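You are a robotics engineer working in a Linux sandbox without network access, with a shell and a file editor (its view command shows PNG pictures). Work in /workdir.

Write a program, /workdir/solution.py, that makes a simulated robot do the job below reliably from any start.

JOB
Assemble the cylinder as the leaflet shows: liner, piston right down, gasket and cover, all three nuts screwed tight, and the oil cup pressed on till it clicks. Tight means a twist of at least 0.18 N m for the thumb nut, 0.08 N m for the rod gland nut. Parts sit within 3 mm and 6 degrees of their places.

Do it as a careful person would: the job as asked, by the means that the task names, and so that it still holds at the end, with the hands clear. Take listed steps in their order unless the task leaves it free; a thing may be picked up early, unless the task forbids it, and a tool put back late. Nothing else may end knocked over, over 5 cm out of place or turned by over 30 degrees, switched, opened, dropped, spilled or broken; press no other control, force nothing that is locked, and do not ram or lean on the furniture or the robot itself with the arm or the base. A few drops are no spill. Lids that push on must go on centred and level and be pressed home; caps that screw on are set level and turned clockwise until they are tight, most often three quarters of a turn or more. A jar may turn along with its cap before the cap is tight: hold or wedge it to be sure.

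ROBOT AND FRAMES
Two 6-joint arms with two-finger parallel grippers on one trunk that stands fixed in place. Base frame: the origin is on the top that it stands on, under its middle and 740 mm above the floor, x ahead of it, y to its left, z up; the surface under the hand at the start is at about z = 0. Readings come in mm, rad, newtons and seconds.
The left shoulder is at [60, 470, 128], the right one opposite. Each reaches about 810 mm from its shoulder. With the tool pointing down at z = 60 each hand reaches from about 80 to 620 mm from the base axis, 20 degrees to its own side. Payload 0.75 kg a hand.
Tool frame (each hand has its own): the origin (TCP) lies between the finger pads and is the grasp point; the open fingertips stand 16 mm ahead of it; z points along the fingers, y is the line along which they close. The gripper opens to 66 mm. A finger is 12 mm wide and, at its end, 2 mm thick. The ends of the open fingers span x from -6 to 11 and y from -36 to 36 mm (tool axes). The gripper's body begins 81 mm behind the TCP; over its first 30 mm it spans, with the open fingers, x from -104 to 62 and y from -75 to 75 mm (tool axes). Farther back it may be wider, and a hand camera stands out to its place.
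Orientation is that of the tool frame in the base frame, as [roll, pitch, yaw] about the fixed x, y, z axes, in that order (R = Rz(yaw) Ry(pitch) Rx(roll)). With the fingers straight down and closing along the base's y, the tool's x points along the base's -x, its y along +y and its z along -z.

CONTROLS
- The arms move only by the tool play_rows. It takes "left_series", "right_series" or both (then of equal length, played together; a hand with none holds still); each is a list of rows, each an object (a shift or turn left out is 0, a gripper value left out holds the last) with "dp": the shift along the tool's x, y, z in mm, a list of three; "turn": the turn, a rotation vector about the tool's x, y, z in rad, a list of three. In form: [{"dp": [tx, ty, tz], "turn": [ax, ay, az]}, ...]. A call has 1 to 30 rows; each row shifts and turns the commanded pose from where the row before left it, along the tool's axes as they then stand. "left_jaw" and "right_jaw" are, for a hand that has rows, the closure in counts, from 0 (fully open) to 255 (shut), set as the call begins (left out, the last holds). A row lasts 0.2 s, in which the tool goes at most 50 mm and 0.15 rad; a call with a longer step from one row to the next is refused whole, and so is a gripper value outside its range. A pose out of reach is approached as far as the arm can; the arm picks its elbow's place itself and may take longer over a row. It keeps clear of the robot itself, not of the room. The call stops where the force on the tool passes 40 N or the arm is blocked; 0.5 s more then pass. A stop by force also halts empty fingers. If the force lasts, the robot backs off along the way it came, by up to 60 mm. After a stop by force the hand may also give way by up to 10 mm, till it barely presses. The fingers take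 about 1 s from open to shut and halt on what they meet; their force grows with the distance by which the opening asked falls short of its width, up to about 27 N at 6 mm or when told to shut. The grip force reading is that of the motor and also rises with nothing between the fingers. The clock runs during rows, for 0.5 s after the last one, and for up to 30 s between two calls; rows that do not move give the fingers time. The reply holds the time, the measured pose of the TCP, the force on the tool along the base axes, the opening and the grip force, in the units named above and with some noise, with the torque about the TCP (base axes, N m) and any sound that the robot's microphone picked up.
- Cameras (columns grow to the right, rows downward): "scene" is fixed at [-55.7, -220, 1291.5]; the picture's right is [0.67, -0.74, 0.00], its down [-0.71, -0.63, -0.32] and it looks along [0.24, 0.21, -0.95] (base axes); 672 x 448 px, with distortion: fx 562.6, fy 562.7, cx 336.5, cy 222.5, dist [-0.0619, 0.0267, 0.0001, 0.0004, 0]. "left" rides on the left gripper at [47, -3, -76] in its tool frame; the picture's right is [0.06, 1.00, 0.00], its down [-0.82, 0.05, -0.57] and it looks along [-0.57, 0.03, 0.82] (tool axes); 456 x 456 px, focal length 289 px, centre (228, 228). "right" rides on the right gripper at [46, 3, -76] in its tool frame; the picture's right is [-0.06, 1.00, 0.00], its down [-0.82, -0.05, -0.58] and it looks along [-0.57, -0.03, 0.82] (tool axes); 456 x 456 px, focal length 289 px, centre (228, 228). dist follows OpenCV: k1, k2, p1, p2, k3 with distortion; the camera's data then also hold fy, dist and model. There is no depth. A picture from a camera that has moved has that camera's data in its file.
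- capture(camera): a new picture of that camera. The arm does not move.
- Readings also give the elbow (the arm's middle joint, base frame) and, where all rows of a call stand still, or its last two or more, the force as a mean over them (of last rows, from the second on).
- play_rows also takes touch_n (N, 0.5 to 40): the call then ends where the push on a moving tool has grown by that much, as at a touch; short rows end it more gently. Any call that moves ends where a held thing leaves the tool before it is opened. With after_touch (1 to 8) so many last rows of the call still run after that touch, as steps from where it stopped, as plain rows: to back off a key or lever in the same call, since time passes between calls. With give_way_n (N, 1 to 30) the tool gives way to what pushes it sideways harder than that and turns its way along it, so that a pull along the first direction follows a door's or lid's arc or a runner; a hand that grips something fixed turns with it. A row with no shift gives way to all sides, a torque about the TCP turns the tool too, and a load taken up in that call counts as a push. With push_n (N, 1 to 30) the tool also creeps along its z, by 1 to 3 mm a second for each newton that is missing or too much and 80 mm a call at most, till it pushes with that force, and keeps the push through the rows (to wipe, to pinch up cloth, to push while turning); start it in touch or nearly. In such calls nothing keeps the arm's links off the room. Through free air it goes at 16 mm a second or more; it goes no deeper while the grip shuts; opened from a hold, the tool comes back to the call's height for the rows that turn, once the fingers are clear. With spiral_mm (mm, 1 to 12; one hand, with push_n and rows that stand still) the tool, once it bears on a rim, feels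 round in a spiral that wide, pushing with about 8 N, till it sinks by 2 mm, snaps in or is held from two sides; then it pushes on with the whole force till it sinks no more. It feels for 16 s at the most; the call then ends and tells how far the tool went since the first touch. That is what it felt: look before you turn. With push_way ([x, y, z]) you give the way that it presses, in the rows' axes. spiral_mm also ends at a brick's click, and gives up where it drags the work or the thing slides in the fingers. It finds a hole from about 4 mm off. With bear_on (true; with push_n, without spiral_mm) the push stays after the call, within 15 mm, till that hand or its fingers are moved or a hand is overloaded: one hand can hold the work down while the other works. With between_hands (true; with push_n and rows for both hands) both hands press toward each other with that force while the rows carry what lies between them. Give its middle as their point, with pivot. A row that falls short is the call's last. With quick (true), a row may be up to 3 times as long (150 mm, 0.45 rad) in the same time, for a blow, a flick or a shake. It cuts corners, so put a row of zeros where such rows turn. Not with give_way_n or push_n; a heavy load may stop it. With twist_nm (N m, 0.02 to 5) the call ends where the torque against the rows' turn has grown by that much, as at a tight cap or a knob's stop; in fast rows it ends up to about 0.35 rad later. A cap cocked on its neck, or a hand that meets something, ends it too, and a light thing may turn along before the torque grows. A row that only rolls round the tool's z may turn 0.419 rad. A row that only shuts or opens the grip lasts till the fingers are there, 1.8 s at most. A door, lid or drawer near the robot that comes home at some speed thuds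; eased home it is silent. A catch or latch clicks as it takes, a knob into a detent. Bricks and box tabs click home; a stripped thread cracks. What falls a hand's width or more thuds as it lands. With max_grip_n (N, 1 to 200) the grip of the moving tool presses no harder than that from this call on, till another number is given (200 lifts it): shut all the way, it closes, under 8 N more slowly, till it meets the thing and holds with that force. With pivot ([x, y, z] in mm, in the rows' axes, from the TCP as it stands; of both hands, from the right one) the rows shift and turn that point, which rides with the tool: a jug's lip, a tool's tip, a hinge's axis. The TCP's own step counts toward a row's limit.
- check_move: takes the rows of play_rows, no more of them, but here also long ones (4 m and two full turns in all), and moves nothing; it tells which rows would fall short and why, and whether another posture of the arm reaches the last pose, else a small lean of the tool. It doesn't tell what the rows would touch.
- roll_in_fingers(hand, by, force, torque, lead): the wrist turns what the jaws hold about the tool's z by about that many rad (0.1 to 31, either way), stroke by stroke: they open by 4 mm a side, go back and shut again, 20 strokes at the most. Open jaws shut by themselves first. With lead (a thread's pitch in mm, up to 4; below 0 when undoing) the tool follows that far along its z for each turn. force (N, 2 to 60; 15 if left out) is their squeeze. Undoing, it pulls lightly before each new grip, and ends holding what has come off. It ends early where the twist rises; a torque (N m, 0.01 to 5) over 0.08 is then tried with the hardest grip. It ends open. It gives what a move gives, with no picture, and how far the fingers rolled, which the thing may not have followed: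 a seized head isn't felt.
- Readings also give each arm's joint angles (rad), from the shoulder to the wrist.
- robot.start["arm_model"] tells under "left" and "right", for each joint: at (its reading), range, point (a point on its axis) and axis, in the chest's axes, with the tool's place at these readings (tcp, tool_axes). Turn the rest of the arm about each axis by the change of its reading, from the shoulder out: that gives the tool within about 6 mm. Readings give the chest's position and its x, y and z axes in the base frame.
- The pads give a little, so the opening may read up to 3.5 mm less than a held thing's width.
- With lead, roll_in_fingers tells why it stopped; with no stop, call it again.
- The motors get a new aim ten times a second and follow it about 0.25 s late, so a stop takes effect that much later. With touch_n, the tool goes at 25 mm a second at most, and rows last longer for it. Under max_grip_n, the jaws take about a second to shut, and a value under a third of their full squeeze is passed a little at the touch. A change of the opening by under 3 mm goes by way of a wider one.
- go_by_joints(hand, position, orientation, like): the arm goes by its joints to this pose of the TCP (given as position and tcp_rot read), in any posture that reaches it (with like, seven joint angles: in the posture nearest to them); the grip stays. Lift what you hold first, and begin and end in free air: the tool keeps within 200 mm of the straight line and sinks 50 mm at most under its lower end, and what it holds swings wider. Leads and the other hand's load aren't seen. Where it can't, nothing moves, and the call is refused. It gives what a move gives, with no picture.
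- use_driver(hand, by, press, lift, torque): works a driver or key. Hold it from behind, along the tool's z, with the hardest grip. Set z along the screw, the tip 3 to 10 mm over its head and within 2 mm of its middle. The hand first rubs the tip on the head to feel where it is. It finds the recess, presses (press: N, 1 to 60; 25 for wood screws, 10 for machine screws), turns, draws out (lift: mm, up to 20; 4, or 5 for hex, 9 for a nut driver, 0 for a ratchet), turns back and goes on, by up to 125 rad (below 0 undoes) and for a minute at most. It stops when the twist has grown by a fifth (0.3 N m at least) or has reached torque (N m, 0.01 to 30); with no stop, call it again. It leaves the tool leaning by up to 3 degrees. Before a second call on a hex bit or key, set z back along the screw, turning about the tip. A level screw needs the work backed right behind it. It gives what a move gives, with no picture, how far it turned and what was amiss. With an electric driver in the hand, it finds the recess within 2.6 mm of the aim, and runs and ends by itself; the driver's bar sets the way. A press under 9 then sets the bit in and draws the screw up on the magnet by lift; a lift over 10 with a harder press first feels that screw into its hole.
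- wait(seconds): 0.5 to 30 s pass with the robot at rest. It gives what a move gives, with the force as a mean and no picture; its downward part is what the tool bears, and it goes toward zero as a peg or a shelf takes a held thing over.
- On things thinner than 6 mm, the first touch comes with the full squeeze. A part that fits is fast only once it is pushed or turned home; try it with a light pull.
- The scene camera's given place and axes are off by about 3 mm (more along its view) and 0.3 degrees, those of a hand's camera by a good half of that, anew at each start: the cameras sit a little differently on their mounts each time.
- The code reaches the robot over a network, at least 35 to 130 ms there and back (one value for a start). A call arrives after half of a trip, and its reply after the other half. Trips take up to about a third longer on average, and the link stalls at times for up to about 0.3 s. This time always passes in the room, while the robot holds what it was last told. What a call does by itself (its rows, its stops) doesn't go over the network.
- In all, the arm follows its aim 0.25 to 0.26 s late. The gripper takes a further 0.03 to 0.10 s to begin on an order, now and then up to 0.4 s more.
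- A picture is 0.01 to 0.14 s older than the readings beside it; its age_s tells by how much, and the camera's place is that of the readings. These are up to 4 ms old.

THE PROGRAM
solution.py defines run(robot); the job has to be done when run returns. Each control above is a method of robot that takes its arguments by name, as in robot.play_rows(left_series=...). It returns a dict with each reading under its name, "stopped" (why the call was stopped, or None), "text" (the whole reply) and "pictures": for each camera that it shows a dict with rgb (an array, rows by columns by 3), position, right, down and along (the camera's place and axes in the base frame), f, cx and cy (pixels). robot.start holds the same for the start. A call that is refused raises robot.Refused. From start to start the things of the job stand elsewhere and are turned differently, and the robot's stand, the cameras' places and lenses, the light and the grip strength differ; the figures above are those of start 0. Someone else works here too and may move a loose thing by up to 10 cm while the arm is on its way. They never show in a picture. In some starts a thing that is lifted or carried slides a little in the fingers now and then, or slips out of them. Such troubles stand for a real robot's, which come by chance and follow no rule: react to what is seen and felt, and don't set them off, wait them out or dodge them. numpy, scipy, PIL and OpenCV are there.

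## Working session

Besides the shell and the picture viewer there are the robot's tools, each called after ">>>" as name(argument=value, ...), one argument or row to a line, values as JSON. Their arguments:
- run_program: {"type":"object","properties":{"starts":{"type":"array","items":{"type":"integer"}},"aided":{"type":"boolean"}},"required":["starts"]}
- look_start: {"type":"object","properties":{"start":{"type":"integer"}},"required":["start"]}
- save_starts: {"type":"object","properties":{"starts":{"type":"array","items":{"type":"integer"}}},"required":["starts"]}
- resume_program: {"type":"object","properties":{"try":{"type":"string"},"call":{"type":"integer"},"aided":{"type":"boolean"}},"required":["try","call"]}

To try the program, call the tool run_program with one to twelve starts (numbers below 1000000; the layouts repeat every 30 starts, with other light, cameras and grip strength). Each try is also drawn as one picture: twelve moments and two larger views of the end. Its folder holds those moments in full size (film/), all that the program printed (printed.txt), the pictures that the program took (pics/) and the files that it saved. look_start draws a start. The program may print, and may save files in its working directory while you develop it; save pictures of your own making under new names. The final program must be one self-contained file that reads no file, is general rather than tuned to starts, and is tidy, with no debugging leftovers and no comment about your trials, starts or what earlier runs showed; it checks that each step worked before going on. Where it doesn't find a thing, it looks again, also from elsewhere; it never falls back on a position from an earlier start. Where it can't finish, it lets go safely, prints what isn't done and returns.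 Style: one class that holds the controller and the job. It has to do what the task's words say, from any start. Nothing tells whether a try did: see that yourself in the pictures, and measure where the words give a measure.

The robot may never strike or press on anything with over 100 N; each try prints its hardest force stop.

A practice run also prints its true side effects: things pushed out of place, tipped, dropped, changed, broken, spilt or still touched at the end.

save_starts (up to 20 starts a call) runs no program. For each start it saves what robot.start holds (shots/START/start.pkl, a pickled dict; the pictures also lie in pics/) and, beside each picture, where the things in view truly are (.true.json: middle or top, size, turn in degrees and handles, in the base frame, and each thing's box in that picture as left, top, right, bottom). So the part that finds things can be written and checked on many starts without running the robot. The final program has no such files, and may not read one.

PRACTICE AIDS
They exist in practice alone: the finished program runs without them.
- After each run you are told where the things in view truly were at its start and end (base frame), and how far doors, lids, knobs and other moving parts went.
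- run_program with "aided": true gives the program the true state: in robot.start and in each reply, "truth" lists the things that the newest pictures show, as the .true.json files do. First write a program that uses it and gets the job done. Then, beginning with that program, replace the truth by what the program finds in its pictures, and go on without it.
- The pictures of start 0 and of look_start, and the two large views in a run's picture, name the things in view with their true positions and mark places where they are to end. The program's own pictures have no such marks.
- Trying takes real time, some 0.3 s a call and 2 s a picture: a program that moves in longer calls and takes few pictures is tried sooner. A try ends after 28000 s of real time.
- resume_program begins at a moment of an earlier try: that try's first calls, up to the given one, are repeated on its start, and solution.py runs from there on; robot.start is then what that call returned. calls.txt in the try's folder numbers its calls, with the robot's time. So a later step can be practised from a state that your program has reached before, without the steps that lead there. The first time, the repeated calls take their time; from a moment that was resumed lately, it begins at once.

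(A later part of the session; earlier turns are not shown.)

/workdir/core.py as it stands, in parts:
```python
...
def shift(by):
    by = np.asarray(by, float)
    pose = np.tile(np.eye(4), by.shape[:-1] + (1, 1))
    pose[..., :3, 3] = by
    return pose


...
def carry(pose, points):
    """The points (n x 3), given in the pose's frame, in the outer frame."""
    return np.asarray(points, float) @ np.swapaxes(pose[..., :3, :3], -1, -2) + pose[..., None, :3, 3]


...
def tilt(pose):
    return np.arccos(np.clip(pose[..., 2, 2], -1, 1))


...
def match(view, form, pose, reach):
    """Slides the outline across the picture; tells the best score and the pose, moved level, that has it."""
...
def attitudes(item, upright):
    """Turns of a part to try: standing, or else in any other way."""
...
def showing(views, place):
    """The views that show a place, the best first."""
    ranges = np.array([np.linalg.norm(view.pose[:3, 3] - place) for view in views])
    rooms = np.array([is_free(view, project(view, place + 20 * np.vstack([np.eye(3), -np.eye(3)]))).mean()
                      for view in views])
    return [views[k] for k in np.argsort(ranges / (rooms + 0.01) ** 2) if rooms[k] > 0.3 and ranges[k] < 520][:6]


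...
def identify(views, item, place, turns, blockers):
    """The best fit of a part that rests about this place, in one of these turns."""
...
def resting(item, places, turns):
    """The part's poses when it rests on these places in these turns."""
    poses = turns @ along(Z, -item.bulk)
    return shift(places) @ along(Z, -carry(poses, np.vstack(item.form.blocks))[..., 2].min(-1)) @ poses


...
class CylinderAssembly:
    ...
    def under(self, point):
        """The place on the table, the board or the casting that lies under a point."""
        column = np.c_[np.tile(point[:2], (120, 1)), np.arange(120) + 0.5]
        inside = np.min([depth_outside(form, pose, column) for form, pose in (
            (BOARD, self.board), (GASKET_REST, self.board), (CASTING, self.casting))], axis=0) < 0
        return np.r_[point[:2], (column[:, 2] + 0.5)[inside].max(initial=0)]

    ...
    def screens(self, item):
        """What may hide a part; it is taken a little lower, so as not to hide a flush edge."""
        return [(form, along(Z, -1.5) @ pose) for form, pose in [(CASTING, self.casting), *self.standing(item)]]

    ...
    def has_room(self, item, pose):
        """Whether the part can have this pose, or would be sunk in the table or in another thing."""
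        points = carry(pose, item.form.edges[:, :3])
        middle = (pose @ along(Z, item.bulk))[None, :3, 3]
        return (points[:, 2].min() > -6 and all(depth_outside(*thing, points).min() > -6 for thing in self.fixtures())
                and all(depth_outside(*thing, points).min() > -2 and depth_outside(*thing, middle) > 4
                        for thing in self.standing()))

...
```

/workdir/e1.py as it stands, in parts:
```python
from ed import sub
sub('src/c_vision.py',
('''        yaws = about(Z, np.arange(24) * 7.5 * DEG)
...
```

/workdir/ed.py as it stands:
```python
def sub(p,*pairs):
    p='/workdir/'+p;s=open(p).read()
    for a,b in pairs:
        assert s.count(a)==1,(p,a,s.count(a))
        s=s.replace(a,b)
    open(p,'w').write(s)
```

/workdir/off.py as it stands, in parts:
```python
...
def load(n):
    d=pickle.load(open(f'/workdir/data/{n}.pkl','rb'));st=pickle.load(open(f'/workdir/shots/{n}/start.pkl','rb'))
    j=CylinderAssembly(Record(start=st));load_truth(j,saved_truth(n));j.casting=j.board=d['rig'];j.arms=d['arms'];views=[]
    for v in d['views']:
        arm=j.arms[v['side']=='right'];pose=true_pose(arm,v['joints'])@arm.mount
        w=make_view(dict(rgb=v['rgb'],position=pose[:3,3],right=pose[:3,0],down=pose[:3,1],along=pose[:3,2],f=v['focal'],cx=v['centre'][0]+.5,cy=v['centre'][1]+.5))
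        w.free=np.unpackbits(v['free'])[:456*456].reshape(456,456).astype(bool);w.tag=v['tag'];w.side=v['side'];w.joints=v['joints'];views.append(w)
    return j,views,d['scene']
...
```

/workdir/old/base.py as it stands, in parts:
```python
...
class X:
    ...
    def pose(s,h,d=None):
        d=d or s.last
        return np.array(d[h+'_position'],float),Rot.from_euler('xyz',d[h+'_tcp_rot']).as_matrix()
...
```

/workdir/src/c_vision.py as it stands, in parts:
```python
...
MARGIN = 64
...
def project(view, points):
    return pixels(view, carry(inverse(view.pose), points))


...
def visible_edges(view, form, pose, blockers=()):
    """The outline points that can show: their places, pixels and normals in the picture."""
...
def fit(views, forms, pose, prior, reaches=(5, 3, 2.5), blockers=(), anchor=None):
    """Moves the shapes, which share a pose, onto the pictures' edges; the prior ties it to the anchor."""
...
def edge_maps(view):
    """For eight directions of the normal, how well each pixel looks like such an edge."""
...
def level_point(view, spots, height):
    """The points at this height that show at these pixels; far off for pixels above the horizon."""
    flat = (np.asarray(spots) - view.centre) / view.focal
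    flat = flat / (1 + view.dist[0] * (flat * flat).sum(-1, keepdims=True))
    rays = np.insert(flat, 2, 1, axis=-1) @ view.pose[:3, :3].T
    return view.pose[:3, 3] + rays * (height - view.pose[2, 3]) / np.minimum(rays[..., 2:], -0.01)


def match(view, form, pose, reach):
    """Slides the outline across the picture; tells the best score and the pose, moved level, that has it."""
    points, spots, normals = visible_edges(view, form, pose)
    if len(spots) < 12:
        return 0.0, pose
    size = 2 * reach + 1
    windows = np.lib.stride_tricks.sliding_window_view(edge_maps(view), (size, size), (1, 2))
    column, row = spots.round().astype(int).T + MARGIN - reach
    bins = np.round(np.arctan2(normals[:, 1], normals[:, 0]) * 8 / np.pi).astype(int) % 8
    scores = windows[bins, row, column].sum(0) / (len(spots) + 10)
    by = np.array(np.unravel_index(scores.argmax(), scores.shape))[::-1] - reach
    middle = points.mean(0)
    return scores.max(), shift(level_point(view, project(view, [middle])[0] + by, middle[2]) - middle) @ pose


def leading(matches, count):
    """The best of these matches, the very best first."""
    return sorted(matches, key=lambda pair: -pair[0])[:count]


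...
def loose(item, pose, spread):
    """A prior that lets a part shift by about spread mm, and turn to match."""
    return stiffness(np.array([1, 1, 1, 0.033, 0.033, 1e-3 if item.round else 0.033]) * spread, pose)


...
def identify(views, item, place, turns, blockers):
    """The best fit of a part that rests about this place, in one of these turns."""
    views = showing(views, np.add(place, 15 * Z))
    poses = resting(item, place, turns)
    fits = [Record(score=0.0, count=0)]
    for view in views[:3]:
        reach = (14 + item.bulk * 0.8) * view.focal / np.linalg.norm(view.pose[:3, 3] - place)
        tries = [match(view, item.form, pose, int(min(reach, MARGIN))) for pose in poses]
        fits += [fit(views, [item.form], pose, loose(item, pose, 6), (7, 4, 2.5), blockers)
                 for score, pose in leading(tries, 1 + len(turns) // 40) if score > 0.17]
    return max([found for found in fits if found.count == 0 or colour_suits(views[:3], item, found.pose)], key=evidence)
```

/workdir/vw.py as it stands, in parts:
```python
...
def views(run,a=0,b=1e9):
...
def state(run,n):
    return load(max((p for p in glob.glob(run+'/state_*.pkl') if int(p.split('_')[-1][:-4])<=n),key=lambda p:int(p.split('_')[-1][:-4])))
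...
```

```bash
cd /workdir && cat t25.py; echo ------; cat t26.py; echo ------; cat vw.py; echo ------; cat off.py; echo -----; cat tracer.py; echo -----; cat dropper.py; echo ----; cat fl.py; nproc; ls runs | tail -5; ls runs/035* | head -30
```

```text
from vw import *
import core
def trial(s,a,b,name,last):
    run=f'runs/035_start{s}';j=state(run,a);vs=views(run,a,b)
    for p,q in zip(j.parts,[q for q in parts_list() for p in j.parts if p.name==q.name and (p.seat==q.seat).all()]): pass
    it=[p for p in j.parts if p.name==name][0];it.pose=None
    place=j.under(np.array(last,float))
    for pl in [place,*j.heaps(vs,3)]:
        f=identify(vs,it,pl,attitudes(it,False),j.screens(it))
        if f.count:
            pts=carry(f.pose,it.form.edges[:,:3]);mid=(f.pose@along(Z,it.bulk))[None,:3,3]
            print(s,pl.round(),'%.2f/%d'%(f.score,f.count),mid.round(),round(tilt(f.pose)/DEG),j.has_room(it,f.pose),'fix %.1f'%min(depth_outside(*t,pts).min() for t in j.fixtures()),'parts %.1f'%min(depth_outside(*t,pts).min() for t in j.standing()))
        else: print(s,pl.round(),'none')
if __name__=='__main__':
    trial(19,64,75,'gasket',(247,131,137));trial(5,695,705,'liner',(188,66,131));trial(4,864,876,'gasket',(289,20,137))
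------
from vw import *
from mont import mont
run='runs/035_start8';j=state(run,471);vs=views(run,472,550)
it=[p for p in j.parts if p.pose is None][0]
at=np.array([231,-228,22.])
for n in (2,4,12):
    f=identify(vs[:n],it,j.under(at),attitudes(it,False),j.screens(it));print(n,'%.2f'%f.score,f.count,f.count and (carry(f.pose,[Z*12.5]).round(),round(tilt(f.pose)/DEG),j.has_room(it,f.pose)))
sh=showing(vs[:12],at)
pose=shift([231.5,-227.5,21.7])@about(Z,60*DEG)@about(Y,np.pi/2)@along(Z,-12.5)
for yaw in range(0,360,30):
    p=shift([231.5,-227.5,21.7])@about(Z,yaw*DEG)@about(Y,np.pi/2)@along(Z,-12.5);g=fit(vs[:2],[it.form],p,loose(it,p,6),(7,4,2.5));print(yaw,'%.2f'%g.score,colour_suits(vs[:2],it,g.pose),end='; ')
    if yaw==0 or g.score>best.score: best=g
mont([draw(v,[(it.form,best.pose)] if k%2 else [],2.5,(at,40)) for v in sh[:3] for k in(0,1)],'v/m.png',6,1)
------
from t12 import *
import glob
def views(run,a=0,b=1e9):
    out=[]
    with open(run+'/views.pkl','rb') as f:
        while True:
            try: d=pickle.load(f)
            except EOFError: return out
            if not a<=d['n']<=b: continue
            p=d['pose'];v=make_view(dict(rgb=cv2.imdecode(d['png'],1),position=p[:3,3],right=p[:3,0],down=p[:3,1],along=p[:3,2],f=d['focal'],cx=d['centre'][0]+.5,cy=d['centre'][1]+.5))
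            v.free=np.unpackbits(d['free'])[:456*456].reshape(456,456).astype(bool);v.n=d['n'];v.truth=d['truth'];v.joints=d['joints'];v.side=d['side'];out.append(v)
def state(run,n):
    return load(max((p for p in glob.glob(run+'/state_*.pkl') if int(p.split('_')[-1][:-4])<=n),key=lambda p:int(p.split('_')[-1][:-4])))
def show(vs,items,at,r=60,cols=6,scale=2.5):
    from mont import mont
    mont([draw(v,items,scale,(at,r)) for v in vs],'v/m.png',cols,1)
------
from dev import *
LAYOUTS=[0,1,2,3,4,5,6,7,8,9,10,12,16,19,21,22,23,24,27,28]
def load(n):
    d=pickle.load(open(f'/workdir/data/{n}.pkl','rb'));st=pickle.load(open(f'/workdir/shots/{n}/start.pkl','rb'))
    j=CylinderAssembly(Record(start=st));load_truth(j,saved_truth(n));j.casting=j.board=d['rig'];j.arms=d['arms'];views=[]
    for v in d['views']:
        arm=j.arms[v['side']=='right'];pose=true_pose(arm,v['joints'])@arm.mount
        w=make_view(dict(rgb=v['rgb'],position=pose[:3,3],right=pose[:3,0],down=pose[:3,1],along=pose[:3,2],f=v['focal'],cx=v['centre'][0]+.5,cy=v['centre'][1]+.5))
        w.free=np.unpackbits(v['free'])[:456*456].reshape(456,456).astype(bool);w.tag=v['tag'];w.side=v['side'];w.joints=v['joints'];views.append(w)
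    return j,views,d['scene']
def rigtruth(n):
    g=[t for t in saved_truth(n) if 'gasket' in t['name']][0]['centre'];return shift([g[0]+40,g[1]-245,9])
-----
"""logging subclass of the real program"""
from dev import *
import traceback,os
def things(r):
    t=r.get('truth') or [];return t['things'] if isinstance(t,dict) else t
class T(CylinderAssembly):
    npic=0;truth=[];last=7
    def __init__(s,robot): super().__init__(Counted(robot))
    def log(s,*a): print('#%d %.0f'%(s.robot.n,s.reply['time']),*a,flush=True)
    def note(s,r):
        s.reply=r
        if r.get('heard'): s.log('HEARD',r['heard'])
        if r.get('stopped') and 'torque' not in r['stopped']: s.log('STOPPED',r['stopped'][:150])
        return super().note(r)
    def look(s,arm):
        v=super().look(arm);s.view=v;s.truth=things(s.robot.last);s.keep(arm,v);g=v.gauge;e=twist(s.casting,g.pose)
        s.gtext='g%.2f/%d'%(g.score,g.count)
        if g.count>30 and g.score<.68: s.log('  weak gauge',s.gtext,tw(e))
        return v
    def keep(s,arm,v):
        with open('views.pkl','ab') as f: pickle.dump(dict(n=s.robot.n,side=arm.side,pose=v.pose,joints=v.joints,focal=v.focal,centre=v.centre,free=np.packbits(v.free),png=cv2.imencode('.png',v.rgb)[1],casting=s.casting,truth=s.truth),f)
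    def pic(s,tag):
        s.npic+=1
        its=[(a.held.form,s.tool(a)@a.grip) for a in s.arms if a.held]+[(CASTING,along(Z,0)@s.casting)]+s.standing()
        cv2.imwrite(f'd{s.npic:03d}.jpg',draw(s.view,its,2,None,flip=False,text=tag));return 'd%d'%s.npic
    def err(s,item,pose):
        c=carry(pose,[[0,0,item.form.high[2]/2]])[0];ts=[t for t in s.truth if NAMES.get(t['name'])==item.name]
        if not ts: return ''
        t=min(ts,key=lambda t:np.linalg.norm(t['centre']-c));return 'vs truth %s T%.0f/%d'%((c-t['centre']-s.bias()).round(1),tilt(pose)/DEG,t['tilt'])
    def bias(s):
        if not hasattr(s,'rig0'):
            t=[t for t in things(s.robot.start) if 'gasket' in t['name']];s.rig0=s.casting[:3,3]-(np.array([t[0]['centre'][0]+40,t[0]['centre'][1]-245,9]) if t else s.casting[:3,3])
        return s.rig0
    def find_again(s,item): s.log('find again',item.name,item.last_seen);super().find_again(item)
    def move_casting(s,pose): s.log('RIG MOVED',tw(twist(s.casting,pose)));super().move_casting(pose)
    def sight(s,arm,item,*a):
        old=item.pose;fits=[];f0=core.fit
        def spy(views,forms,*b,**k):
            f=f0(views,forms,*b,**k)
            if forms[0] is item.form: fits.append('%.2f/%d'%(f.score,f.count))
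            return f
        core.fit=spy
        try: r=super().sight(arm,item,*a)
        finally: core.fit=f0
        s.log('  sight',r,fits,s.gtext,tw(twist(old,item.pose)),s.err(item,item.pose),s.pic('sight'));return r
    def see_grip(s,arm):
        old=arm.grip;f=super().see_grip(arm);s.log('  grip %.2f/%d'%(f.score,f.count),s.gtext,tw(twist(old,f.pose)),'gap',arm.gap,s.err(arm.held,s.tool(arm)@arm.grip),s.pic('grip'));return f
    def approach(s,arm,frame,goal,end=0.,tolerance=.6,way=-Z):
        n=s.robot.n;s.steps=[];r=super().approach(arm,frame,goal,end,tolerance,way);e=twist(goal,s.tool(arm)@frame);e[:3]+=end*way
        s.log('  approach',end.__round__(1),r,s.robot.n-n,'steps',tw(e),'F',arm.force)
        if not r: print('      ',' '.join(s.steps))
        return r
    steps=[]
    def steer(s,arm,frame,by,**o):
        a=s.tool(arm)@frame;r=super().steer(arm,frame,by,**o);d=twist(a,s.tool(arm)@frame)
        s.steps.append('(%.1f %.1f %.1f>%.1f %.1f %.1f F%.0f)'%(*by[:3],*d[:3],arm.force[2]));return r
    def sink(s,arm,frame,goal,end,pace):
        n=s.robot.n;s.steps=[];r=super().sink(arm,frame,goal,end,pace);s.log('  sink to %.1f:'%end,s.robot.n-n,'steps',tw(twist(goal,s.tool(arm)@frame)),'F',arm.force,[x.split('F')[1][:-1] for x in s.steps[-6:]]);return r
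    def centre_on(s,arm,item):
        n=s.robot.n;tips=shift([-arm.errors[15], -arm.errors[16], FINGERTIP]);way=item.holds[0]
        f=lambda:((s.tool(arm)@tips)[:3,3]-np.r_[s.seat(item)[:2,3],item.pose[2,3]+way.height-way.bite]).round(1)
        a=f();super().centre_on(arm,item)
        if s.robot.n>n: s.log('  centre',a,'->',f(),s.robot.n-n)
    def on_seat(s,item,views):
        f=super().on_seat(item,views);s.log('  on seat %.2f/%d'%(f.score,f.count),len(views),tw(twist(s.seat(item),f.pose)),s.err(item,f.pose),s.pic('seat'));return f
    def examine(s,item,views):
        old=item.pose;super().examine(item,views);s.log('  examine',item.name,*(['REJECTED',old[:3,3]] if item.pose is None else [tw(twist(old,item.pose)),s.err(item,item.pose)]),s.pic('examine'))
    def locate(s,views,places=()):
        t=time.process_time();sought=s.missing();super().locate(views,places)
        if len(sought)==1: s.log('  locate %.0fs'%(time.process_time()-t),len(views),len(places),[(p.name,None if p.pose is None else (p.pose[:3,3].round(),round(tilt(p.pose)/DEG))) for p in sought])
    def roll(s,arm,end,torque,pace=.41):
        q=arm.joints[5]*arm.senses[5];r=super().roll(arm,end,torque,pace)
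        if end>q or r: s.log('  roll lim %.2f'%torque,r,'went %.2f of %.2f'%(arm.joints[5]*arm.senses[5]-q,end-q),'tau %.2f'%(-forward(arm,arm.joints)[0][:3,2]@s.reply[arm.side+'_moment']),'F',arm.force,'gap',arm.gap)
        return r
    def regrip(s,arm,item):
        n=s.robot.n;r=super().regrip(arm,item);s.log('  height %.2f'%r,s.robot.n-n,'calls',[t['yaw'] for t in s.truth if NAMES.get(t['name'])==item.name and np.linalg.norm(t['centre'][:2]-item.pose[:2,3])<15]);return r
    def has_caught(s,arm,item):
        r=super().has_caught(arm,item);s.log('  caught',r,twist(s.seat(item),s.tool(arm)@arm.grip)[:3]);return r
    def plan(s,item):
        t=time.process_time();g,pose,place=super().plan(item);s.log('plan',item.name,g.arm.side,g.hold.height,round(g.lean/DEG),'tilt %.0f'%(tilt(pose)/DEG),None if place is None else (place[:3,3],tilt(place)/DEG),'%.0fs'%(time.process_time()-t));return g,pose,place
    def try_travel(s,arm,goal,*a,**k):
        t=time.process_time();r=super().try_travel(arm,goal,*a,**k);t=time.process_time()-t
        if t>5 or not r: s.log('  slow route %.0fs'%t,r,arm.side,(arm.joints/DEG).round(),(goal/DEG).round())
        return r
    def search(s,views):
        t=time.process_time();sought=s.missing();super().search(views)
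        s.log('search %.0fs'%(time.process_time()-t),[(p.name,None if p.pose is None else (p.pose[:3,3].round(),round(tilt(p.pose)/DEG))) for p in sought])
    def set_gap(s,arm,gap,**o):
        super().set_gap(arm,gap,**o)
        if gap==0 and abs(arm.gap-25)>2: s.log('  shut',arm.gap)
    def recover(s): s.log('recover');super().recover()
    def install(s,item):
        s.save('%d'%[p is item for p in s.parts].index(True));super().install(item);s.log('DONE',item.name)
        if item is s.parts[s.last] and s.last<7: raise KeyboardInterrupt
    def save(s,tag):
        d={k:v for k,v in vars(s).items() if k not in('robot','view')};d['calls']=s.robot.n
        pickle.dump(d,open(f'state_{s.robot.n}.pkl','wb'));s.log('=== part',tag)
    @classmethod
    def resume(c,robot,path):
        s=c.__new__(c);d=pickle.load(open(path,'rb'));s.robot=Counted(robot,d.pop('calls'));vars(s).update(d);fresh=parts_list()
        for old,new in zip(s.parts,fresh):
            for k in('pose','fitted','last_seen'): setattr(new,k,getattr(old,k))
        s.parts=fresh
        if 'left_position' in robot.start: s.note(robot.start)
        s.survey=lambda:None;inst=s.install;s.install=lambda it:None if it.fitted else inst(it)
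        s.save=lambda tag:(pickle.dump({**{k:v for k,v in vars(s).items() if k not in('robot','view','survey','install','save')},'calls':s.robot.n},open(f'state_{s.robot.n}.pkl','wb')),s.log('=== part',tag))
        return s
def run(robot):
    import io,contextlib
    spec=open('/workdir/resume.txt').read().strip() if os.path.exists('/workdir/resume.txt') else ''
    real=sys.stdout
    with open('log.txt','w') as f, contextlib.redirect_stdout(f):
        try:
            j=T.resume(robot,spec.split()[0]) if spec else T(robot)
            if len(spec.split())>1: j.last=int(spec.split()[1])
            j.run()
        except KeyboardInterrupt: print('stopped early\n')
        except Exception: traceback.print_exc(file=f)
    lines=open('log.txt').read().splitlines()
    print('\n'.join([l[:170] for l in lines if any(k in l for k in('Setback','STOPPED','RIG','Error','Not done','assembled','thud'))][:14]+lines[-2:-1]))
-----
"""practice harness: lets each part fall once on its way, to exercise the search and the new grips"""
from tracer import *
class Enough(Exception): pass
class D(T):
    only=None
    def insert(s,arm,item):
        f=s.see_grip(arm)
        costs=s.fit_costs(item,Record(arm=arm,hold=arm.hold,grip=arm.grip,lean=0))
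        if costs.min()==np.inf or item.twist and tilt(DOWN@arm.grip)>4*DEG: raise Setback('askew')
        if s.dropped: raise Enough
        s.dropped=True;rng=s.rng
        goal=solve(arm,along(Z,item.hover)@s.seat(item)@item.spins[costs.argmin()]@inverse(arm.grip))
        for margin,detours in((22,0),(22,60),(13,0),(13,120),(6,120)):
            route=s.find_route(arm,goal,arm.gap,margin,detours)
            if route is not None: break
        fine,gone=spaced(arm,route);P=resampled(fine,gone,np.linspace(0,gone[-1],int(gone[-1]/32)+3)[1:])
        xy=(true_pose(arm,P)@arm.grip)[:,:2,3];far=np.linalg.norm(xy-s.casting[:2,3],axis=1)>(50 if item.seat[2]>71 else 0)
        k=rng.integers(1,max(far.sum(),2))
        s.follow(arm,P[:k]);s.log('DROP at',(s.tool(arm)@arm.grip)[:3,3].round(),'casting',s.casting[:3,3].round())
        s.follow(arm,P[k:k+2],gap=min(arm.hold.width+12,66));raise Setback('dropped')
    def find_again(s,item):
        try: super().find_again(item)
        finally:
            s.log('  truly',[(t['centre'],t['tilt'],t['yaw']) for t in s.alltruth.get(item.name,{}).values()],'found',None if item.pose is None else (carry(item.pose,[Z*item.form.high[2]/2])[0].round(),round(tilt(item.pose)/DEG)))
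    def look(s,arm):
        v=super().look(arm)
        for k,t in enumerate(s.truth):
            if t['name'] in NAMES:
                d=s.alltruth.setdefault(NAMES[t['name']],{})
                if 'thumb' not in t['name']: d[0]=t
                else:
                    d[tuple(np.round(np.array(t['centre'])/8))]=t
                    while len(d)>3: d.pop(next(iter(d)))
        return v
    def exercise(s,item):
        s.save('%d'%[p is item for p in s.parts].index(True))
        try: s.bring(item);s.result='fell into place'
        except Enough: s.result='ok'
    def run(s):
        s.alltruth={};s.rng=np.random.default_rng(int(s.robot.start['pictures']['scene']['rgb'].sum())%100000)
        s.attempt(s.survey,tries=2)
        for k in s.only or s.rng.permutation(8):
            item=s.all[k] if hasattr(s,'all') else setattr(s,'all',list(s.parts)) or s.all[k]
            s.dropped=False;n=s.robot.n;ok=s.attempt(s.exercise,item,tries=4)
            s.log('RESULT',item.name,s.result if ok else 'FAILED',s.robot.n-n,'calls')
            if ok and s.result=='ok': s.attempt(s.recover,tries=2)
            if item.pose is None and ok: s.attempt(s.find_again,item,tries=1)
            if item.pose is None: s.parts=[p for p in s.parts if p is not item]
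        s.log('end')
def run(robot):
    import contextlib
    with open('log.txt','w') as f, contextlib.redirect_stdout(f):
        try:
            j=D(robot)
            if os.path.exists('/workdir/only.txt'): j.only=[int(k) for k in open('/workdir/only.txt').read().split()]
            j.run()
        except Exception: traceback.print_exc(file=f)
    lines=open('log.txt').read().splitlines()
    print('; '.join([l.split('RESULT')[-1][:90] for l in lines if any(k in l for k in('RESULT','Error'))]))
----
import sys,re
# show the log parts of failed drops: fl.py DIR [maxlines] [all]
L=open(sys.argv[1]+'/log.txt').read().splitlines();blocks=[];cur=[]
for l in L:
    cur.append(l)
    if 'RESULT' in l: blocks.append(cur);cur=[]
n=int(sys.argv[2]) if len(sys.argv)>2 else 12
for b in blocks:
    if 'FAILED' in b[-1] or any('STOPPED' in l and 'left the tool' not in l for l in b):
        k=max([i for i,l in enumerate(b) if 'DROP' in l] or [0]);o=[]
        for l in b[k:]:
            if re.search(r'DROP|truly|plan|Setback|STOPPED|RIG|examine|sight False|Error|slow',l) and 'dropped' not in l and 'left the tool' not in l:
                l=re.sub(' +',' ',l.replace('array','').replace('np.float64','').replace('.0,',',').replace('. ',' '))[:150]
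                if not o or re.sub(r'^#\d+ \d+','',l)!=re.sub(r'^#\d+ \d+','',o[-1]): o.append(l)
        print('\n'.join(o[:n]));print('  =>',b[-1])
2
035_start33
035_start4
035_start5
035_start6
035_start8
runs/035_start0:
calls.txt
d001.jpg
d002.jpg
d003.jpg
d004.jpg
d005.jpg
d006.jpg
d007.jpg
d008.jpg
d009.jpg
d010.jpg
d011.jpg
d012.jpg
d013.jpg
d014.jpg
d015.jpg
d016.jpg
d017.jpg
d018.jpg
d019.jpg
d020.jpg
d021.jpg
d022.jpg
d023.jpg
d024.jpg
d025.jpg
d026.jpg
d027.jpg
d028.jpg
```

```bash
cd /workdir && cat t12.py | head -20; cat dev.py; grep -n "find again\|truly\|RESULT\|DROP" runs/035_start8/log.txt | cut -c1-220 | head -40; ls -d runs/035*
```

```text
from dev import *
import tracer
def load(path):
    s=CylinderAssembly.__new__(CylinderAssembly);d=pickle.load(open(path,'rb'));vars(s).update(d);fresh=parts_list()
    for old,new in zip(s.parts,fresh):
        for k in('pose','fitted','last_seen'): setattr(new,k,getattr(old,k))
    s.parts=fresh
    return s
if __name__=='__main__':
  for path,k in (('runs/026_start21/state_89.pkl',1),('runs/026_start16/state_572.pkl',7),('runs/026_start23/state_475.pkl',7),('runs/026_start24/state_628.pkl',7),('runs/026_start28/state_94.pkl',1)):
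    s=load(path);item=s.parts[k];g,pose,place=s.plan(item);arm=g.arm
    print(path,'rig',s.rig[:3,3],'leaflet',s.leaflet[:3,3],'item',item.pose[:3,3],'place',place[:3,3])
    tool=pose@inverse(g.grip);arm.joints=solve(arm,along(Z,LIFT)@tool);arm.held,arm.hold,arm.grip=item,g.hold,g.grip;arm.gap=g.hold.width
    goal=solve(arm,along(Z,LIFT)@place@inverse(arm.grip))
    for margin, detours in ((22, 0), (22, 60), (13, 0), (13, 120), (6, 120)):
        route=s.find_route(arm,goal,arm.gap,margin,detours)
        if route is not None: break
    print(margin,detours);print(route/DEG)
    fine,gone=spaced(arm,route);count=int(gone[-1]/32)+1;speeds=np.r_[0.4,np.ones(count),0.6,0.25]
    P=resampled(fine,gone,np.cumsum(speeds)/speeds.sum()*gone[-1]);T=true_pose(arm,P)
import sys,pickle,time,json
sys.path.insert(0,'/workdir')
from core import *
import core
np.set_printoptions(precision=2,suppress=True,linewidth=170)
NAMES={'cylinder liner':'liner','piston':'piston','cover gasket':'gasket','cylinder cover':'cover','thumb nut':'thumb nut','rod gland nut':'gland nut','oil cup':'oil cup'}
def draw(view,items,scale=2,crop=None,flip=True,text=''):
    im=cv2.resize(view.rgb[...,::-1],None,fx=scale,fy=scale,interpolation=cv2.INTER_CUBIC)
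    for k,(form,pose) in enumerate(items):
        for u in visible_edges(view,form,pose,[it for j,it in enumerate(items) if j!=k])[1]:
            cv2.circle(im,tuple(((u+.5)*scale*16-8).astype(int)),11,(0,255,0) if k else (255,0,255),-1,cv2.LINE_AA,4)
    if crop is not None:
        c=(np.clip(project(view,[crop[0]])[0],crop[1],np.array(view.free.shape[::-1])-crop[1])*scale).astype(int);r=int(crop[1]*scale);im=im[c[1]-r:c[1]+r,c[0]-r:c[0]+r]
    im=im[::-1,::-1].copy() if flip else im
    cv2.putText(im,text,(3,14),0,0.5,(0,255,255),1);return im
def tw(x): return '[%s | %s]'%(' '.join('%.2f'%v for v in x[:3]),' '.join('%.2f'%v for v in x[3:]/DEG))
def load_truth(job,things):
    nuts=0
    for t in things:
        c=np.array(t['centre'])
        if t['name']=='cylinder casting': job.casting=job.board=shift([c[0],c[1],9])
        elif t['name']=='leaflet': job.leaflet=shift([c[0],c[1],0])@about(Z,(t['yaw']+90)*DEG)@along(X,-96.5)
        elif t['name'] in NAMES:
            its=[p for p in job.parts if p.name==NAMES[t['name']]];it=its[0]
            if len(its)>1: it=its[nuts];nuts+=1
            it.pose=shift([c[0],c[1],t['foot_top_z'][0]])@about(Z,(t['yaw']+90)*DEG);it.truth=t
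def saved_truth(n):
    out={}
    for cam in('scene','left','right'):
        for f in __import__('glob').glob(f'/workdir/shots/{n%30}/pics/*{cam}.true.json'):
            for t in json.load(open(f))['things']: out[(t['name'],tuple(t['centre']))]=t
    return list(out.values())

class Counted:
    def __init__(s,robot,n=0): s.r=robot;s.n=n;s.start=robot.start;s.Refused=robot.Refused
    def __getattr__(s,name):
        f=getattr(s.r,name)
        def g(**k):
            out=f(**k);s.n+=1;s.last=out;return out
        return g
class Dev(CylinderAssembly):
    verbose=True;npic=0
    def __init__(s,robot): super().__init__(Counted(robot))
    def note(s,r):
        s.reply=r
        if r.get('heard'): print('   HEARD',r['heard'],'at call',s.robot.n)
        return super().note(r)
    def tail(s):
        t=s.reply['text'];return t[t.find('chest axes'):].split('\n',1)[-1].replace('\n',' | ')[:400]
    def say(s,arm,tag,target=None):
        print('#%d %6.1f %-10s'%(s.robot.n,s.reply['time'],tag),tw(twist(target,s.tool(arm))) if target is not None else '','F',arm.force,'M',np.array(s.reply[arm.side+'_moment']),'gap',arm.gap,s.reply[arm.side+'_gripper_force'],(s.reply['stopped'] or '')[:60])
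    def snap(s,arm,tag,crop=None):
        v=s.look(arm);s.npic+=1
        its=[(a.held.form,s.tool(a)@a.grip) for a in s.arms if a.held]+[(CASTING,s.casting)]+s.standing()
        cv2.imwrite(f'd{s.npic:02d}.png',draw(v,its,2,crop,flip=False,text=''))
        print('   look',s.npic,tag,'score %.2f n %d'%(v.gauge.score,v.gauge.count),tw(twist(s.casting,v.gauge.pose)));return v
    def save(s,tag):
        d={k:v for k,v in vars(s).items() if k not in('robot','reply')};d['calls']=s.robot.n
        pickle.dump(d,open(f'state_{tag}.pkl','wb'));print('SAVED',tag,'at call',s.robot.n)
    @classmethod
    def resume(c,robot,path):
        s=c.__new__(c);d=pickle.load(open(path,'rb'));s.robot=Counted(robot,d.pop('calls'));vars(s).update(d)
        for old,new in zip(s.parts,parts_list()):
            for k,v in vars(new).items():
                if k not in('pose','fitted') and (k in('form','seat','entry','width','grip','bite','release','leans') or not hasattr(old,k)): setattr(old,k,v)
        if 'left_position' in robot.start: s.note(robot.start)
        return s
10:#62 126 DROP at [237.  51. 132.] casting [281. -27.   9.]
15:#67 133 find again liner [267.03   2.23 149.25]
19:#79 159   truly [([240.0, 93.0, 28.0], 90, 0.0)] found (array([237.,  97.,  28.]), 90)
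27:#102 190 RESULT liner ok 61 calls
42:#148 248 DROP at [265. 169. 101.] casting [281. -27.   9.]
47:#153 254 find again gasket [279.21 114.35 115.16]
51:#165 284   truly [([271.0, 160.0, 17.0], 14, -91.0)] found (array([268., 164.,  17.]), 14)
62:#190 324 find again gasket [270.01 164.25  14.81]
66:#202 358   truly [([262.0, 150.0, 10.0], 0, -116.0)] found (array([258., 153.,  10.]), 0)
75:#229 398 RESULT gasket ok 103 calls
94:#294 473 DROP at [ 362. -145.   80.] casting [281. -27.   9.]
98:#299 480 find again gland nut [ 357.01 -133.48   83.18]
102:#311 506   truly [([367.0, -145.0, 17.0], 0, 108.0)] found (array([ 363., -142.,   16.]), 0)
114:#350 550 RESULT gland nut ok 96 calls
128:#397 605 DROP at [304. -97. 132.] casting [281. -27.   9.]
133:#402 612 find again thumb nut [305.8  -81.11 131.66]
137:#414 638   truly [([258.0, -315.0, 22.0], 0, -2.0), ([300.0, -173.0, 54.0], 0, 97.0), ([310.0, -150.0, 22.0], 180, -151.0)] found (array([ 305., -147.,   21.]), 179)
143:#422 683 find again thumb nut [ 305.37 -146.96   33.87]
147:#434 711   truly [([310.0, -150.0, 22.0], 180, -151.0), ([239.0, -167.0, 22.0], 180, -155.0), ([258.0, -315.0, 22.0], 0, -2.0)] found (array([ 234., -164.,   21.]), 180)
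156:#474 782 find again thumb nut [ 241.55 -232.74   21.7 ]
167:#550 949   truly [([258.0, -315.0, 22.0], 0, -2.0), ([236.0, -229.0, 57.0], 89, 60.0), ([235.0, -230.0, 22.0], 90, 60.0)] found None
171:#554 984 find again thumb nut [ 241.55 -232.74   21.7 ]
182:#630 1154   truly [([258.0, -315.0, 22.0], 0, -2.0), ([236.0, -229.0, 57.0], 89, 60.0), ([235.0, -230.0, 22.0], 90, 60.0)] found None
185:#634 1189 RESULT thumb nut FAILED 259 calls
193:#656 1216 DROP at [ 267. -286.   80.] casting [281. -27.   9.]
197:#661 1223 find again thumb nut [ 272.63 -269.3    84.9 ]
201:#673 1249   truly [([235.0, -230.0, 22.0], 90, 60.0), ([256.0, -316.0, 55.0], 0, -2.0), ([275.0, -284.0, 22.0], 0, 21.0)] found (array([ 230., -227.,   22.]), 90)
217:#736 1350 RESULT thumb nut ok 102 calls
232:#783 1409 DROP at [325.  11. 131.] casting [281. -27.   9.]
237:#788 1416 find again piston [283.67 -23.46 125.81]
241:#801 1456   truly [([371.0, -129.0, 19.0], 97, 123.0)] found (array([ 367., -126.,   18.]), 98)
251:#841 1528 find again piston [ 237.87 -156.49   23.9 ]
256:#859 1603   truly [([192.0, -171.0, 15.0], 104, -169.0)] found (array([ 189., -169.,   15.]), 105)
274:#919 1709 RESULT piston ok 159 calls
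289:#966 1764 DROP at [240. -28. 129.] casting [281. -27.   9.]
293:#971 1770 find again oil cup [238.72 -27.34 102.97]
304:#1047 1967   truly [([259.0, -68.0, 35.0], 164, 64.0)] found (array([255., -65.,  35.]), 163)
308:#1051 1989 find again oil cup [258.55 -62.71  50.14]
312:#1063 2016   truly [([259.0, -68.0, 35.0], 164, 64.0)] found (array([255., -65.,  35.]), 164)
316:#1067 2039 find again oil cup [258.39 -62.81  49.89]
runs/035_start0
runs/035_start1
runs/035_start11
runs/035_start12
runs/035_start13
runs/035_start19
runs/035_start3
runs/035_start33
runs/035_start4
runs/035_start5
runs/035_start6
runs/035_start8
```

```bash
cd /workdir && cat > bench.py <<'EOF'
"""offline benchmark of identify on the forced-drop searches"""
from vw import *
import re,core,importlib
def episodes(run):
    L=open(run+'/log.txt').read().splitlines();out=[];cur=None
    for l in L:
        m=re.match(r'#(\d+) \d+ find again ([a-z ]+) (\[.*\]|None)',l)
        if m: cur=(int(m[1]),m[2],m[3])
        m=re.match(r'#(\d+) \d+   truly',l)
        if m and cur: out.append((*cur,int(m[1])));cur=None
    return out
def cases(s):
    run=f'runs/035_start{s}';allv=views(run);seen=set()
    for a,name,last,b in episodes(run):
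        vs=[v for v in allv if a<v.n<=b]
        if len(vs)<2: continue
        j=state(run,a);its=[p for p in j.parts if p.name==name]
        ts=[t for v in vs for t in v.truth if NAMES.get(t['name'])==name]
        if not ts or not its: continue
        bias=getattr(j,'rig0',np.zeros(3))
        if len(its)>1:
            old=[p.pose[:2,3] for p in its if p.pose is not None]
            ts=[t for t in ts if all(np.linalg.norm(t['centre'][:2]+bias[:2]-o)>8 for o in old)]
            if not ts: continue
        t=ts[-1];c=np.array(t['centre'])+bias
        key=(name,*np.round(c/6))
        if key in seen: continue
        seen.add(key)
        for p in its: p.pose=None
        yield s,a,j,its[0],c,t,vs
if __name__=='__main__':
    rows=[]
    for s in map(int,sys.argv[2:]):
        for s,a,j,it,c,t,vs in cases(s):
            rng=np.random.default_rng(a);sh=[v for v in vs if showing([v],c)]
            for n in (2,6):
                if len(sh)<2 or n>2 and len(sh)<4: continue
                hint=j.under(c+np.r_[rng.uniform(-1,1,2)*(10+(it.form.high[1]>40)*10),0]);t0=time.process_time()
                f=identify(sh[:n],it,hint,attitudes(it,False),j.screens(it));t0=time.process_time()-t0
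                if f.count:
                    mid=carry(f.pose,[Z*it.form.high[2]/2])[0];e=np.linalg.norm(mid-c);dt=abs(tilt(f.pose)/DEG-t['tilt'])
                    if it.name in('liner','gasket'): dt=min(dt,abs(180-tilt(f.pose)/DEG-t['tilt']))
                    ok=(e<5 or it.name=='piston' and e<45) and dt<15
                    rows.append((s,a,it.name,n,ok,round(f.score,2),f.count,round(e,1),round(dt),t['tilt'],bool(j.has_room(it,f.pose)),round(t0,1),c.round()))
                else: rows.append((s,a,it.name,n,False,0,0,0,0,t['tilt'],False,round(t0,1),c.round()))
            for v in vs: v.maps=None
    pickle.dump(rows,open(f'data/bench_{sys.argv[1]}.pkl','wb'))
EOF
cat > br.py <<'EOF'
import pickle,sys,numpy as np
R={t:sum((pickle.load(open(f'data/bench_{t}{k}.pkl','rb')) for k in 'ab'),[]) for t in sys.argv[1:]}
good=lambda r:r[4] and r[5]>.6 and r[10]
for t,rows in R.items(): print(t,len(rows),'good',sum(map(good,rows)),'wrong-accepted',sum(not r[4] and r[5]>.6 and r[10] and r[6]>40 for r in rows),'time %.1f'%np.mean([r[11] for r in rows]))
for rs in zip(*R.values()):
    if not all(map(good,rs)): print(*rs[0][:4],'T',rs[0][9],rs[0][12],*['| %s %.2f/%d e%.0f dt%d %s'%('ok' if good(r) else 'XX',*r[5:9],'' if r[10] else 'noroom') for r in rs])
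EOF
export OMP_NUM_THREADS=1 OPENBLAS_NUM_THREADS=1
(python3 bench.py olda 0 1 11 12 13 19 & python3 bench.py oldb 3 33 4 5 6 8; wait); python3 br.py old
```

```text
old 246 good 209 wrong-accepted 2 time 3.8
0 297 thumb nut 2 T 90 [ 281. -145.   22.] | XX 0.66/154 e37 dt3 
1 73 gasket 6 T 41 [161.  82.  44.] | XX 0.00/0 e0 dt0 noroom
11 253 thumb nut 2 T 90 [ 194. -156.   13.] | XX 0.56/152 e6 dt19 
11 253 thumb nut 6 T 90 [ 194. -156.   13.] | XX 0.55/385 e4 dt59 
11 418 piston 2 T 0 [349. -26.  73.] | XX 0.00/0 e0 dt0 noroom
11 540 oil cup 6 T 89 [301. -40.  67.] | XX 0.89/9 e47 dt31 noroom
12 73 gland nut 2 T 90 [ 631. -226.   13.] | XX 0.75/93 e1 dt2 noroom
12 73 gland nut 6 T 90 [ 631. -226.   13.] | XX 0.81/214 e2 dt2 noroom
12 703 piston 2 T 0 [233.  20.  73.] | XX 0.00/0 e0 dt0 noroom
12 958 liner 2 T 38 [222.  14.  98.] | XX 0.62/186 e11 dt22 
12 958 liner 6 T 38 [222.  14.  98.] | XX 0.00/0 e0 dt0 noroom
3 375 piston 2 T 104 [356.  -6.  15.] | XX 0.56/141 e80 dt12 
3 425 piston 2 T 97 [  37. -175.   10.] | XX 0.00/0 e0 dt0 noroom
3 425 piston 6 T 97 [  37. -175.   10.] | XX 0.00/0 e0 dt0 noroom
3 836 thumb nut 2 T 90 [ 241. -238.   22.] | XX 0.56/146 e5 dt8 
33 68 piston 2 T 0 [227. -24.  73.] | XX 0.50/191 e63 dt41 
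4 271 cover 2 T 0 [345.  95.  22.] | XX 0.53/185 e46 dt32 
4 383 piston 6 T 93 [424.  17.  22.] | XX 0.66/322 e72 dt6 noroom
4 438 piston 2 T 104 [404. 259.  15.] | XX 0.59/219 e32 dt85 noroom
4 438 piston 6 T 104 [404. 259.  15.] | XX 0.00/0 e0 dt0 noroom
4 868 gasket 2 T 76 [282.   2.  68.] | XX 0.00/0 e0 dt0 noroom
4 868 gasket 6 T 76 [282.   2.  68.] | XX 0.00/0 e0 dt0 noroom
5 76 piston 2 T 104 [317.  71.  15.] | XX 0.55/116 e38 dt55 
5 113 piston 2 T 104 [ 85. 186.  15.] | XX 0.00/0 e0 dt0 noroom
5 113 piston 6 T 104 [ 85. 186.  15.] | XX 0.00/0 e0 dt0 noroom
5 699 liner 2 T 45 [175.  70.  97.] | XX 0.00/0 e0 dt0 noroom
5 699 liner 6 T 45 [175.  70.  97.] | XX 0.00/0 e0 dt0 noroom
5 780 liner 2 T 32 [180.  76.  98.] | XX 0.00/0 e0 dt0 noroom
5 780 liner 6 T 32 [180.  76.  98.] | XX 0.71/648 e8 dt15 noroom
5 856 liner 2 T 58 [194.  79.  96.] | XX 0.00/0 e0 dt0 noroom
5 856 liner 6 T 58 [194.  79.  96.] | XX 0.00/0 e0 dt0 noroom
5 960 gasket 6 T 6 [184. 175.  15.] | XX 0.00/0 e0 dt0 noroom
6 72 piston 2 T 98 [421.  36.  19.] | XX 0.56/205 e7 dt2 
8 67 liner 2 T 90 [236.  96.  28.] | XX 0.00/0 e0 dt0 noroom
8 474 thumb nut 2 T 90 [ 231. -227.   22.] | XX 0.55/152 e13 dt2 
8 788 piston 2 T 97 [ 367. -126.   19.] | XX 0.00/0 e0 dt0 noroom
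8 841 piston 2 T 104 [ 188. -168.   15.] | XX 0.50/113 e46 dt69 
```

```bash
cd /workdir && rm -rf src_ctx8 && cp -r src src_ctx8 && cat > /tmp/e.py <<'EOF'
from ed import sub
sub('src/c_vision.py',
('''def match(view, form, pose, reach):
    """Slides the outline across the picture; tells the best score and the pose, moved level, that has it."""
    points, spots, normals = visible_edges(view, form, pose)
    if len(spots) < 12:
        return 0.0, pose
    size = 2 * reach + 1
    windows = np.lib.stride_tricks.sliding_window_view(edge_maps(view), (size, size), (1, 2))
    column, row = spots.round().astype(int).T + MARGIN - reach
    bins = np.round(np.arctan2(normals[:, 1], normals[:, 0]) * 8 / np.pi).astype(int) % 8
    scores = windows[bins, row, column].sum(0) / (len(spots) + 10)
    by = np.array(np.unravel_index(scores.argmax(), scores.shape))[::-1] - reach
    middle = points.mean(0)
    return scores.max(), shift(level_point(view, project(view, [middle])[0] + by, middle[2]) - middle) @ pose
''','''def slide(view, spots, normals, reach):
    """How well an outline meets the picture's edges when it is slid by up to reach pixels each way."""
    size = 2 * reach + 1
    windows = np.lib.stride_tricks.sliding_window_view(edge_maps(view), (size, size), (1, 2))
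    column, row = spots.round().astype(int).T + MARGIN - reach
    bins = np.round(np.arctan2(normals[:, 1], normals[:, 0]) * 8 / np.pi).astype(int) % 8
    return windows[bins, row, column].sum(0) / (len(spots) + 10)


def match(view, form, pose, reach):
    """Slides the outline across the picture; tells the best score and the pose, moved level, that has it."""
    points, spots, normals = visible_edges(view, form, pose)
    if len(spots) < 12:
        return 0.0, pose
    scores = slide(view, spots, normals, reach)
    by = np.array(np.unravel_index(scores.argmax(), scores.shape))[::-1] - reach
    middle = points.mean(0)
    return scores.max(), shift(level_point(view, project(view, [middle])[0] + by, middle[2]) - middle) @ pose


def match_jointly(views, item, poses, rises):
    """Shifts a part in each pose, sideways and by these rises, to where its outline best meets the edges in all
    the views at once; tells the scores and the shifted poses."""
    reach = 16 + 0.6 * max(item.bulk, item.form.high[1])
    span = np.arange(-reach, reach + 1, 3)
    shifts = np.stack(np.meshgrid(span, span, rises), -1).reshape(-1, 3)
    middle = carry(poses, [Z * item.bulk]).mean(0)
    moves = [(project(view, middle + shifts) - project(view, middle)).round().astype(int) for view in views]
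    found = []
    for pose in poses:
        total = -0.001 * abs(shifts[:, 2])
        for view, move in zip(views, moves):
            far = min(abs(move).max(), MARGIN)
            scores = cv2.dilate(slide(view, *visible_edges(view, item.form, pose)[1:], far), np.ones((5, 5)))
            column, row = move.clip(-far, far).T + far
            total += scores[row, column] * (abs(move).max(1) <= far) / len(views)
        found.append((total.max(), shift(shifts[total.argmax()]) @ pose))
    return found
'''),
('''    poses = resting(item, place, turns)
    fits = [Record(score=0.0, count=0)]
    for view in views[:3]:
        reach = (14 + item.bulk * 0.8) * view.focal / np.linalg.norm(view.pose[:3, 3] - place)
        tries = [match(view, item.form, pose, int(min(reach, MARGIN))) for pose in poses]
        fits += [fit(views, [item.form], pose, loose(item, pose, 6), (7, 4, 2.5), blockers)
                 for score, pose in leading(tries, 1 + len(turns) // 40) if score > 0.17]
''','''    poses = resting(item, place, turns)
    fits = [Record(score=0.0, count=0)]
    if len(turns) < 30:
        for view in views[:3]:
            reach = (14 + item.bulk * 0.8) * view.focal / np.linalg.norm(view.pose[:3, 3] - place)
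            tries = [match(view, item.form, pose, int(min(reach, MARGIN))) for pose in poses]
            fits += [fit(views, [item.form], pose, loose(item, pose, 6), (7, 4, 2.5), blockers)
                     for score, pose in leading(tries, 1 + len(turns) // 40) if score > 0.17]
    elif views:
        tries = match_jointly(views[:3], item, poses, np.arange(-24, 37, 3))
        fits += [fit(views, [item.form], pose, loose(item, pose, 6), (7, 4, 2.5), blockers)
                 for score, pose in leading(tries, 3 + len(turns) // 14) if score > 0.15]
'''))
EOF
PYTHONPATH=. python3 /tmp/e.py && python3 build.py && export OMP_NUM_THREADS=1 OPENBLAS_NUM_THREADS=1 && (python3 bench.py j1a 0 1 11 12 13 19 & python3 bench.py j1b 3 33 4 5 6 8; wait); python3 br.py old j1
```

```text
Still running in the background as job /tmp/bash_jobs.1000/9aabd891a2d2 (pid 10149).
```

```bash
cat /tmp/bash_jobs.1000/9aabd891a2d2/stdout /tmp/bash_jobs.1000/9aabd891a2d2/stderr
```

```text
old 246 good 209 wrong-accepted 2 time 3.8
j1 246 good 218 wrong-accepted 2 time 6.0
0 297 thumb nut 2 T 90 [ 281. -145.   22.] | XX 0.66/154 e37 dt3  | ok 0.75/153 e1 dt1 
1 73 gasket 6 T 41 [161.  82.  44.] | XX 0.00/0 e0 dt0 noroom | ok 0.89/395 e1 dt0 
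11 253 thumb nut 2 T 90 [ 194. -156.   13.] | XX 0.56/152 e6 dt19  | ok 0.77/147 e1 dt2 
11 253 thumb nut 6 T 90 [ 194. -156.   13.] | XX 0.55/385 e4 dt59  | ok 0.74/453 e1 dt1 
11 418 piston 2 T 0 [349. -26.  73.] | XX 0.00/0 e0 dt0 noroom | XX 0.00/0 e0 dt0 noroom
11 540 oil cup 6 T 89 [301. -40.  67.] | XX 0.89/9 e47 dt31 noroom | ok 0.83/234 e1 dt0 
12 73 gland nut 2 T 90 [ 631. -226.   13.] | XX 0.75/93 e1 dt2 noroom | XX 0.74/93 e1 dt2 noroom
12 73 gland nut 6 T 90 [ 631. -226.   13.] | XX 0.81/214 e2 dt2 noroom | XX 0.81/214 e2 dt2 noroom
12 703 piston 2 T 0 [233.  20.  73.] | XX 0.00/0 e0 dt0 noroom | XX 0.54/98 e27 dt29 noroom
12 958 liner 2 T 38 [222.  14.  98.] | XX 0.62/186 e11 dt22  | XX 0.86/216 e1 dt1 noroom
12 958 liner 6 T 38 [222.  14.  98.] | XX 0.00/0 e0 dt0 noroom | XX 0.85/606 e1 dt1 noroom
3 375 piston 2 T 104 [356.  -6.  15.] | XX 0.56/141 e80 dt12  | XX 0.67/141 e17 dt2 noroom
3 425 piston 2 T 97 [  37. -175.   10.] | XX 0.00/0 e0 dt0 noroom | XX 0.00/0 e0 dt0 noroom
3 425 piston 6 T 97 [  37. -175.   10.] | XX 0.00/0 e0 dt0 noroom | XX 0.00/0 e0 dt0 noroom
3 836 thumb nut 2 T 90 [ 241. -238.   22.] | XX 0.56/146 e5 dt8  | ok 0.65/154 e2 dt8 
33 68 piston 2 T 0 [227. -24.  73.] | XX 0.50/191 e63 dt41  | XX 0.53/180 e45 dt10 noroom
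4 271 cover 2 T 0 [345.  95.  22.] | XX 0.53/185 e46 dt32  | XX 0.67/197 e69 dt148 
4 383 piston 6 T 93 [424.  17.  22.] | XX 0.66/322 e72 dt6 noroom | XX 0.59/332 e64 dt4 
4 438 piston 2 T 104 [404. 259.  15.] | XX 0.59/219 e32 dt85 noroom | XX 0.63/216 e27 dt4 noroom
4 438 piston 6 T 104 [404. 259.  15.] | XX 0.00/0 e0 dt0 noroom | XX 0.60/420 e16 dt1 
4 868 gasket 2 T 76 [282.   2.  68.] | XX 0.00/0 e0 dt0 noroom | XX 0.00/0 e0 dt0 noroom
4 868 gasket 6 T 76 [282.   2.  68.] | XX 0.00/0 e0 dt0 noroom | XX 0.00/0 e0 dt0 noroom
5 76 piston 2 T 104 [317.  71.  15.] | XX 0.55/116 e38 dt55  | XX 0.51/102 e63 dt26 
5 113 piston 2 T 104 [ 85. 186.  15.] | XX 0.00/0 e0 dt0 noroom | XX 0.00/0 e0 dt0 noroom
5 113 piston 6 T 104 [ 85. 186.  15.] | XX 0.00/0 e0 dt0 noroom | XX 0.00/0 e0 dt0 noroom
5 699 liner 2 T 45 [175.  70.  97.] | XX 0.00/0 e0 dt0 noroom | XX 0.84/200 e12 dt33 
5 699 liner 6 T 45 [175.  70.  97.] | XX 0.00/0 e0 dt0 noroom | XX 0.58/559 e1 dt1 noroom
5 780 liner 2 T 32 [180.  76.  98.] | XX 0.00/0 e0 dt0 noroom | XX 0.79/175 e8 dt12 noroom
5 780 liner 6 T 32 [180.  76.  98.] | XX 0.71/648 e8 dt15 noroom | XX 0.79/631 e8 dt14 noroom
5 856 liner 2 T 58 [194.  79.  96.] | XX 0.00/0 e0 dt0 noroom | XX 0.82/215 e14 dt26 noroom
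5 856 liner 6 T 58 [194.  79.  96.] | XX 0.00/0 e0 dt0 noroom | XX 0.77/640 e14 dt27 noroom
5 960 gasket 6 T 6 [184. 175.  15.] | XX 0.00/0 e0 dt0 noroom | ok 0.87/516 e1 dt0 
6 72 piston 2 T 98 [421.  36.  19.] | XX 0.56/205 e7 dt2  | ok 0.82/207 e2 dt0 
8 67 liner 2 T 90 [236.  96.  28.] | XX 0.00/0 e0 dt0 noroom | ok 0.83/141 e1 dt0 
8 474 thumb nut 2 T 90 [ 231. -227.   22.] | XX 0.55/152 e13 dt2  | ok 0.70/141 e1 dt0 
8 788 piston 2 T 97 [ 367. -126.   19.] | XX 0.00/0 e0 dt0 noroom | XX 0.00/0 e0 dt0 noroom
8 841 piston 2 T 104 [ 188. -168.   15.] | XX 0.50/113 e46 dt69  | XX 0.51/115 e44 dt69 
8 841 piston 6 T 104 [ 188. -168.   15.] | ok 0.69/619 e1 dt2  | XX 0.00/0 e0 dt0 noroom
```

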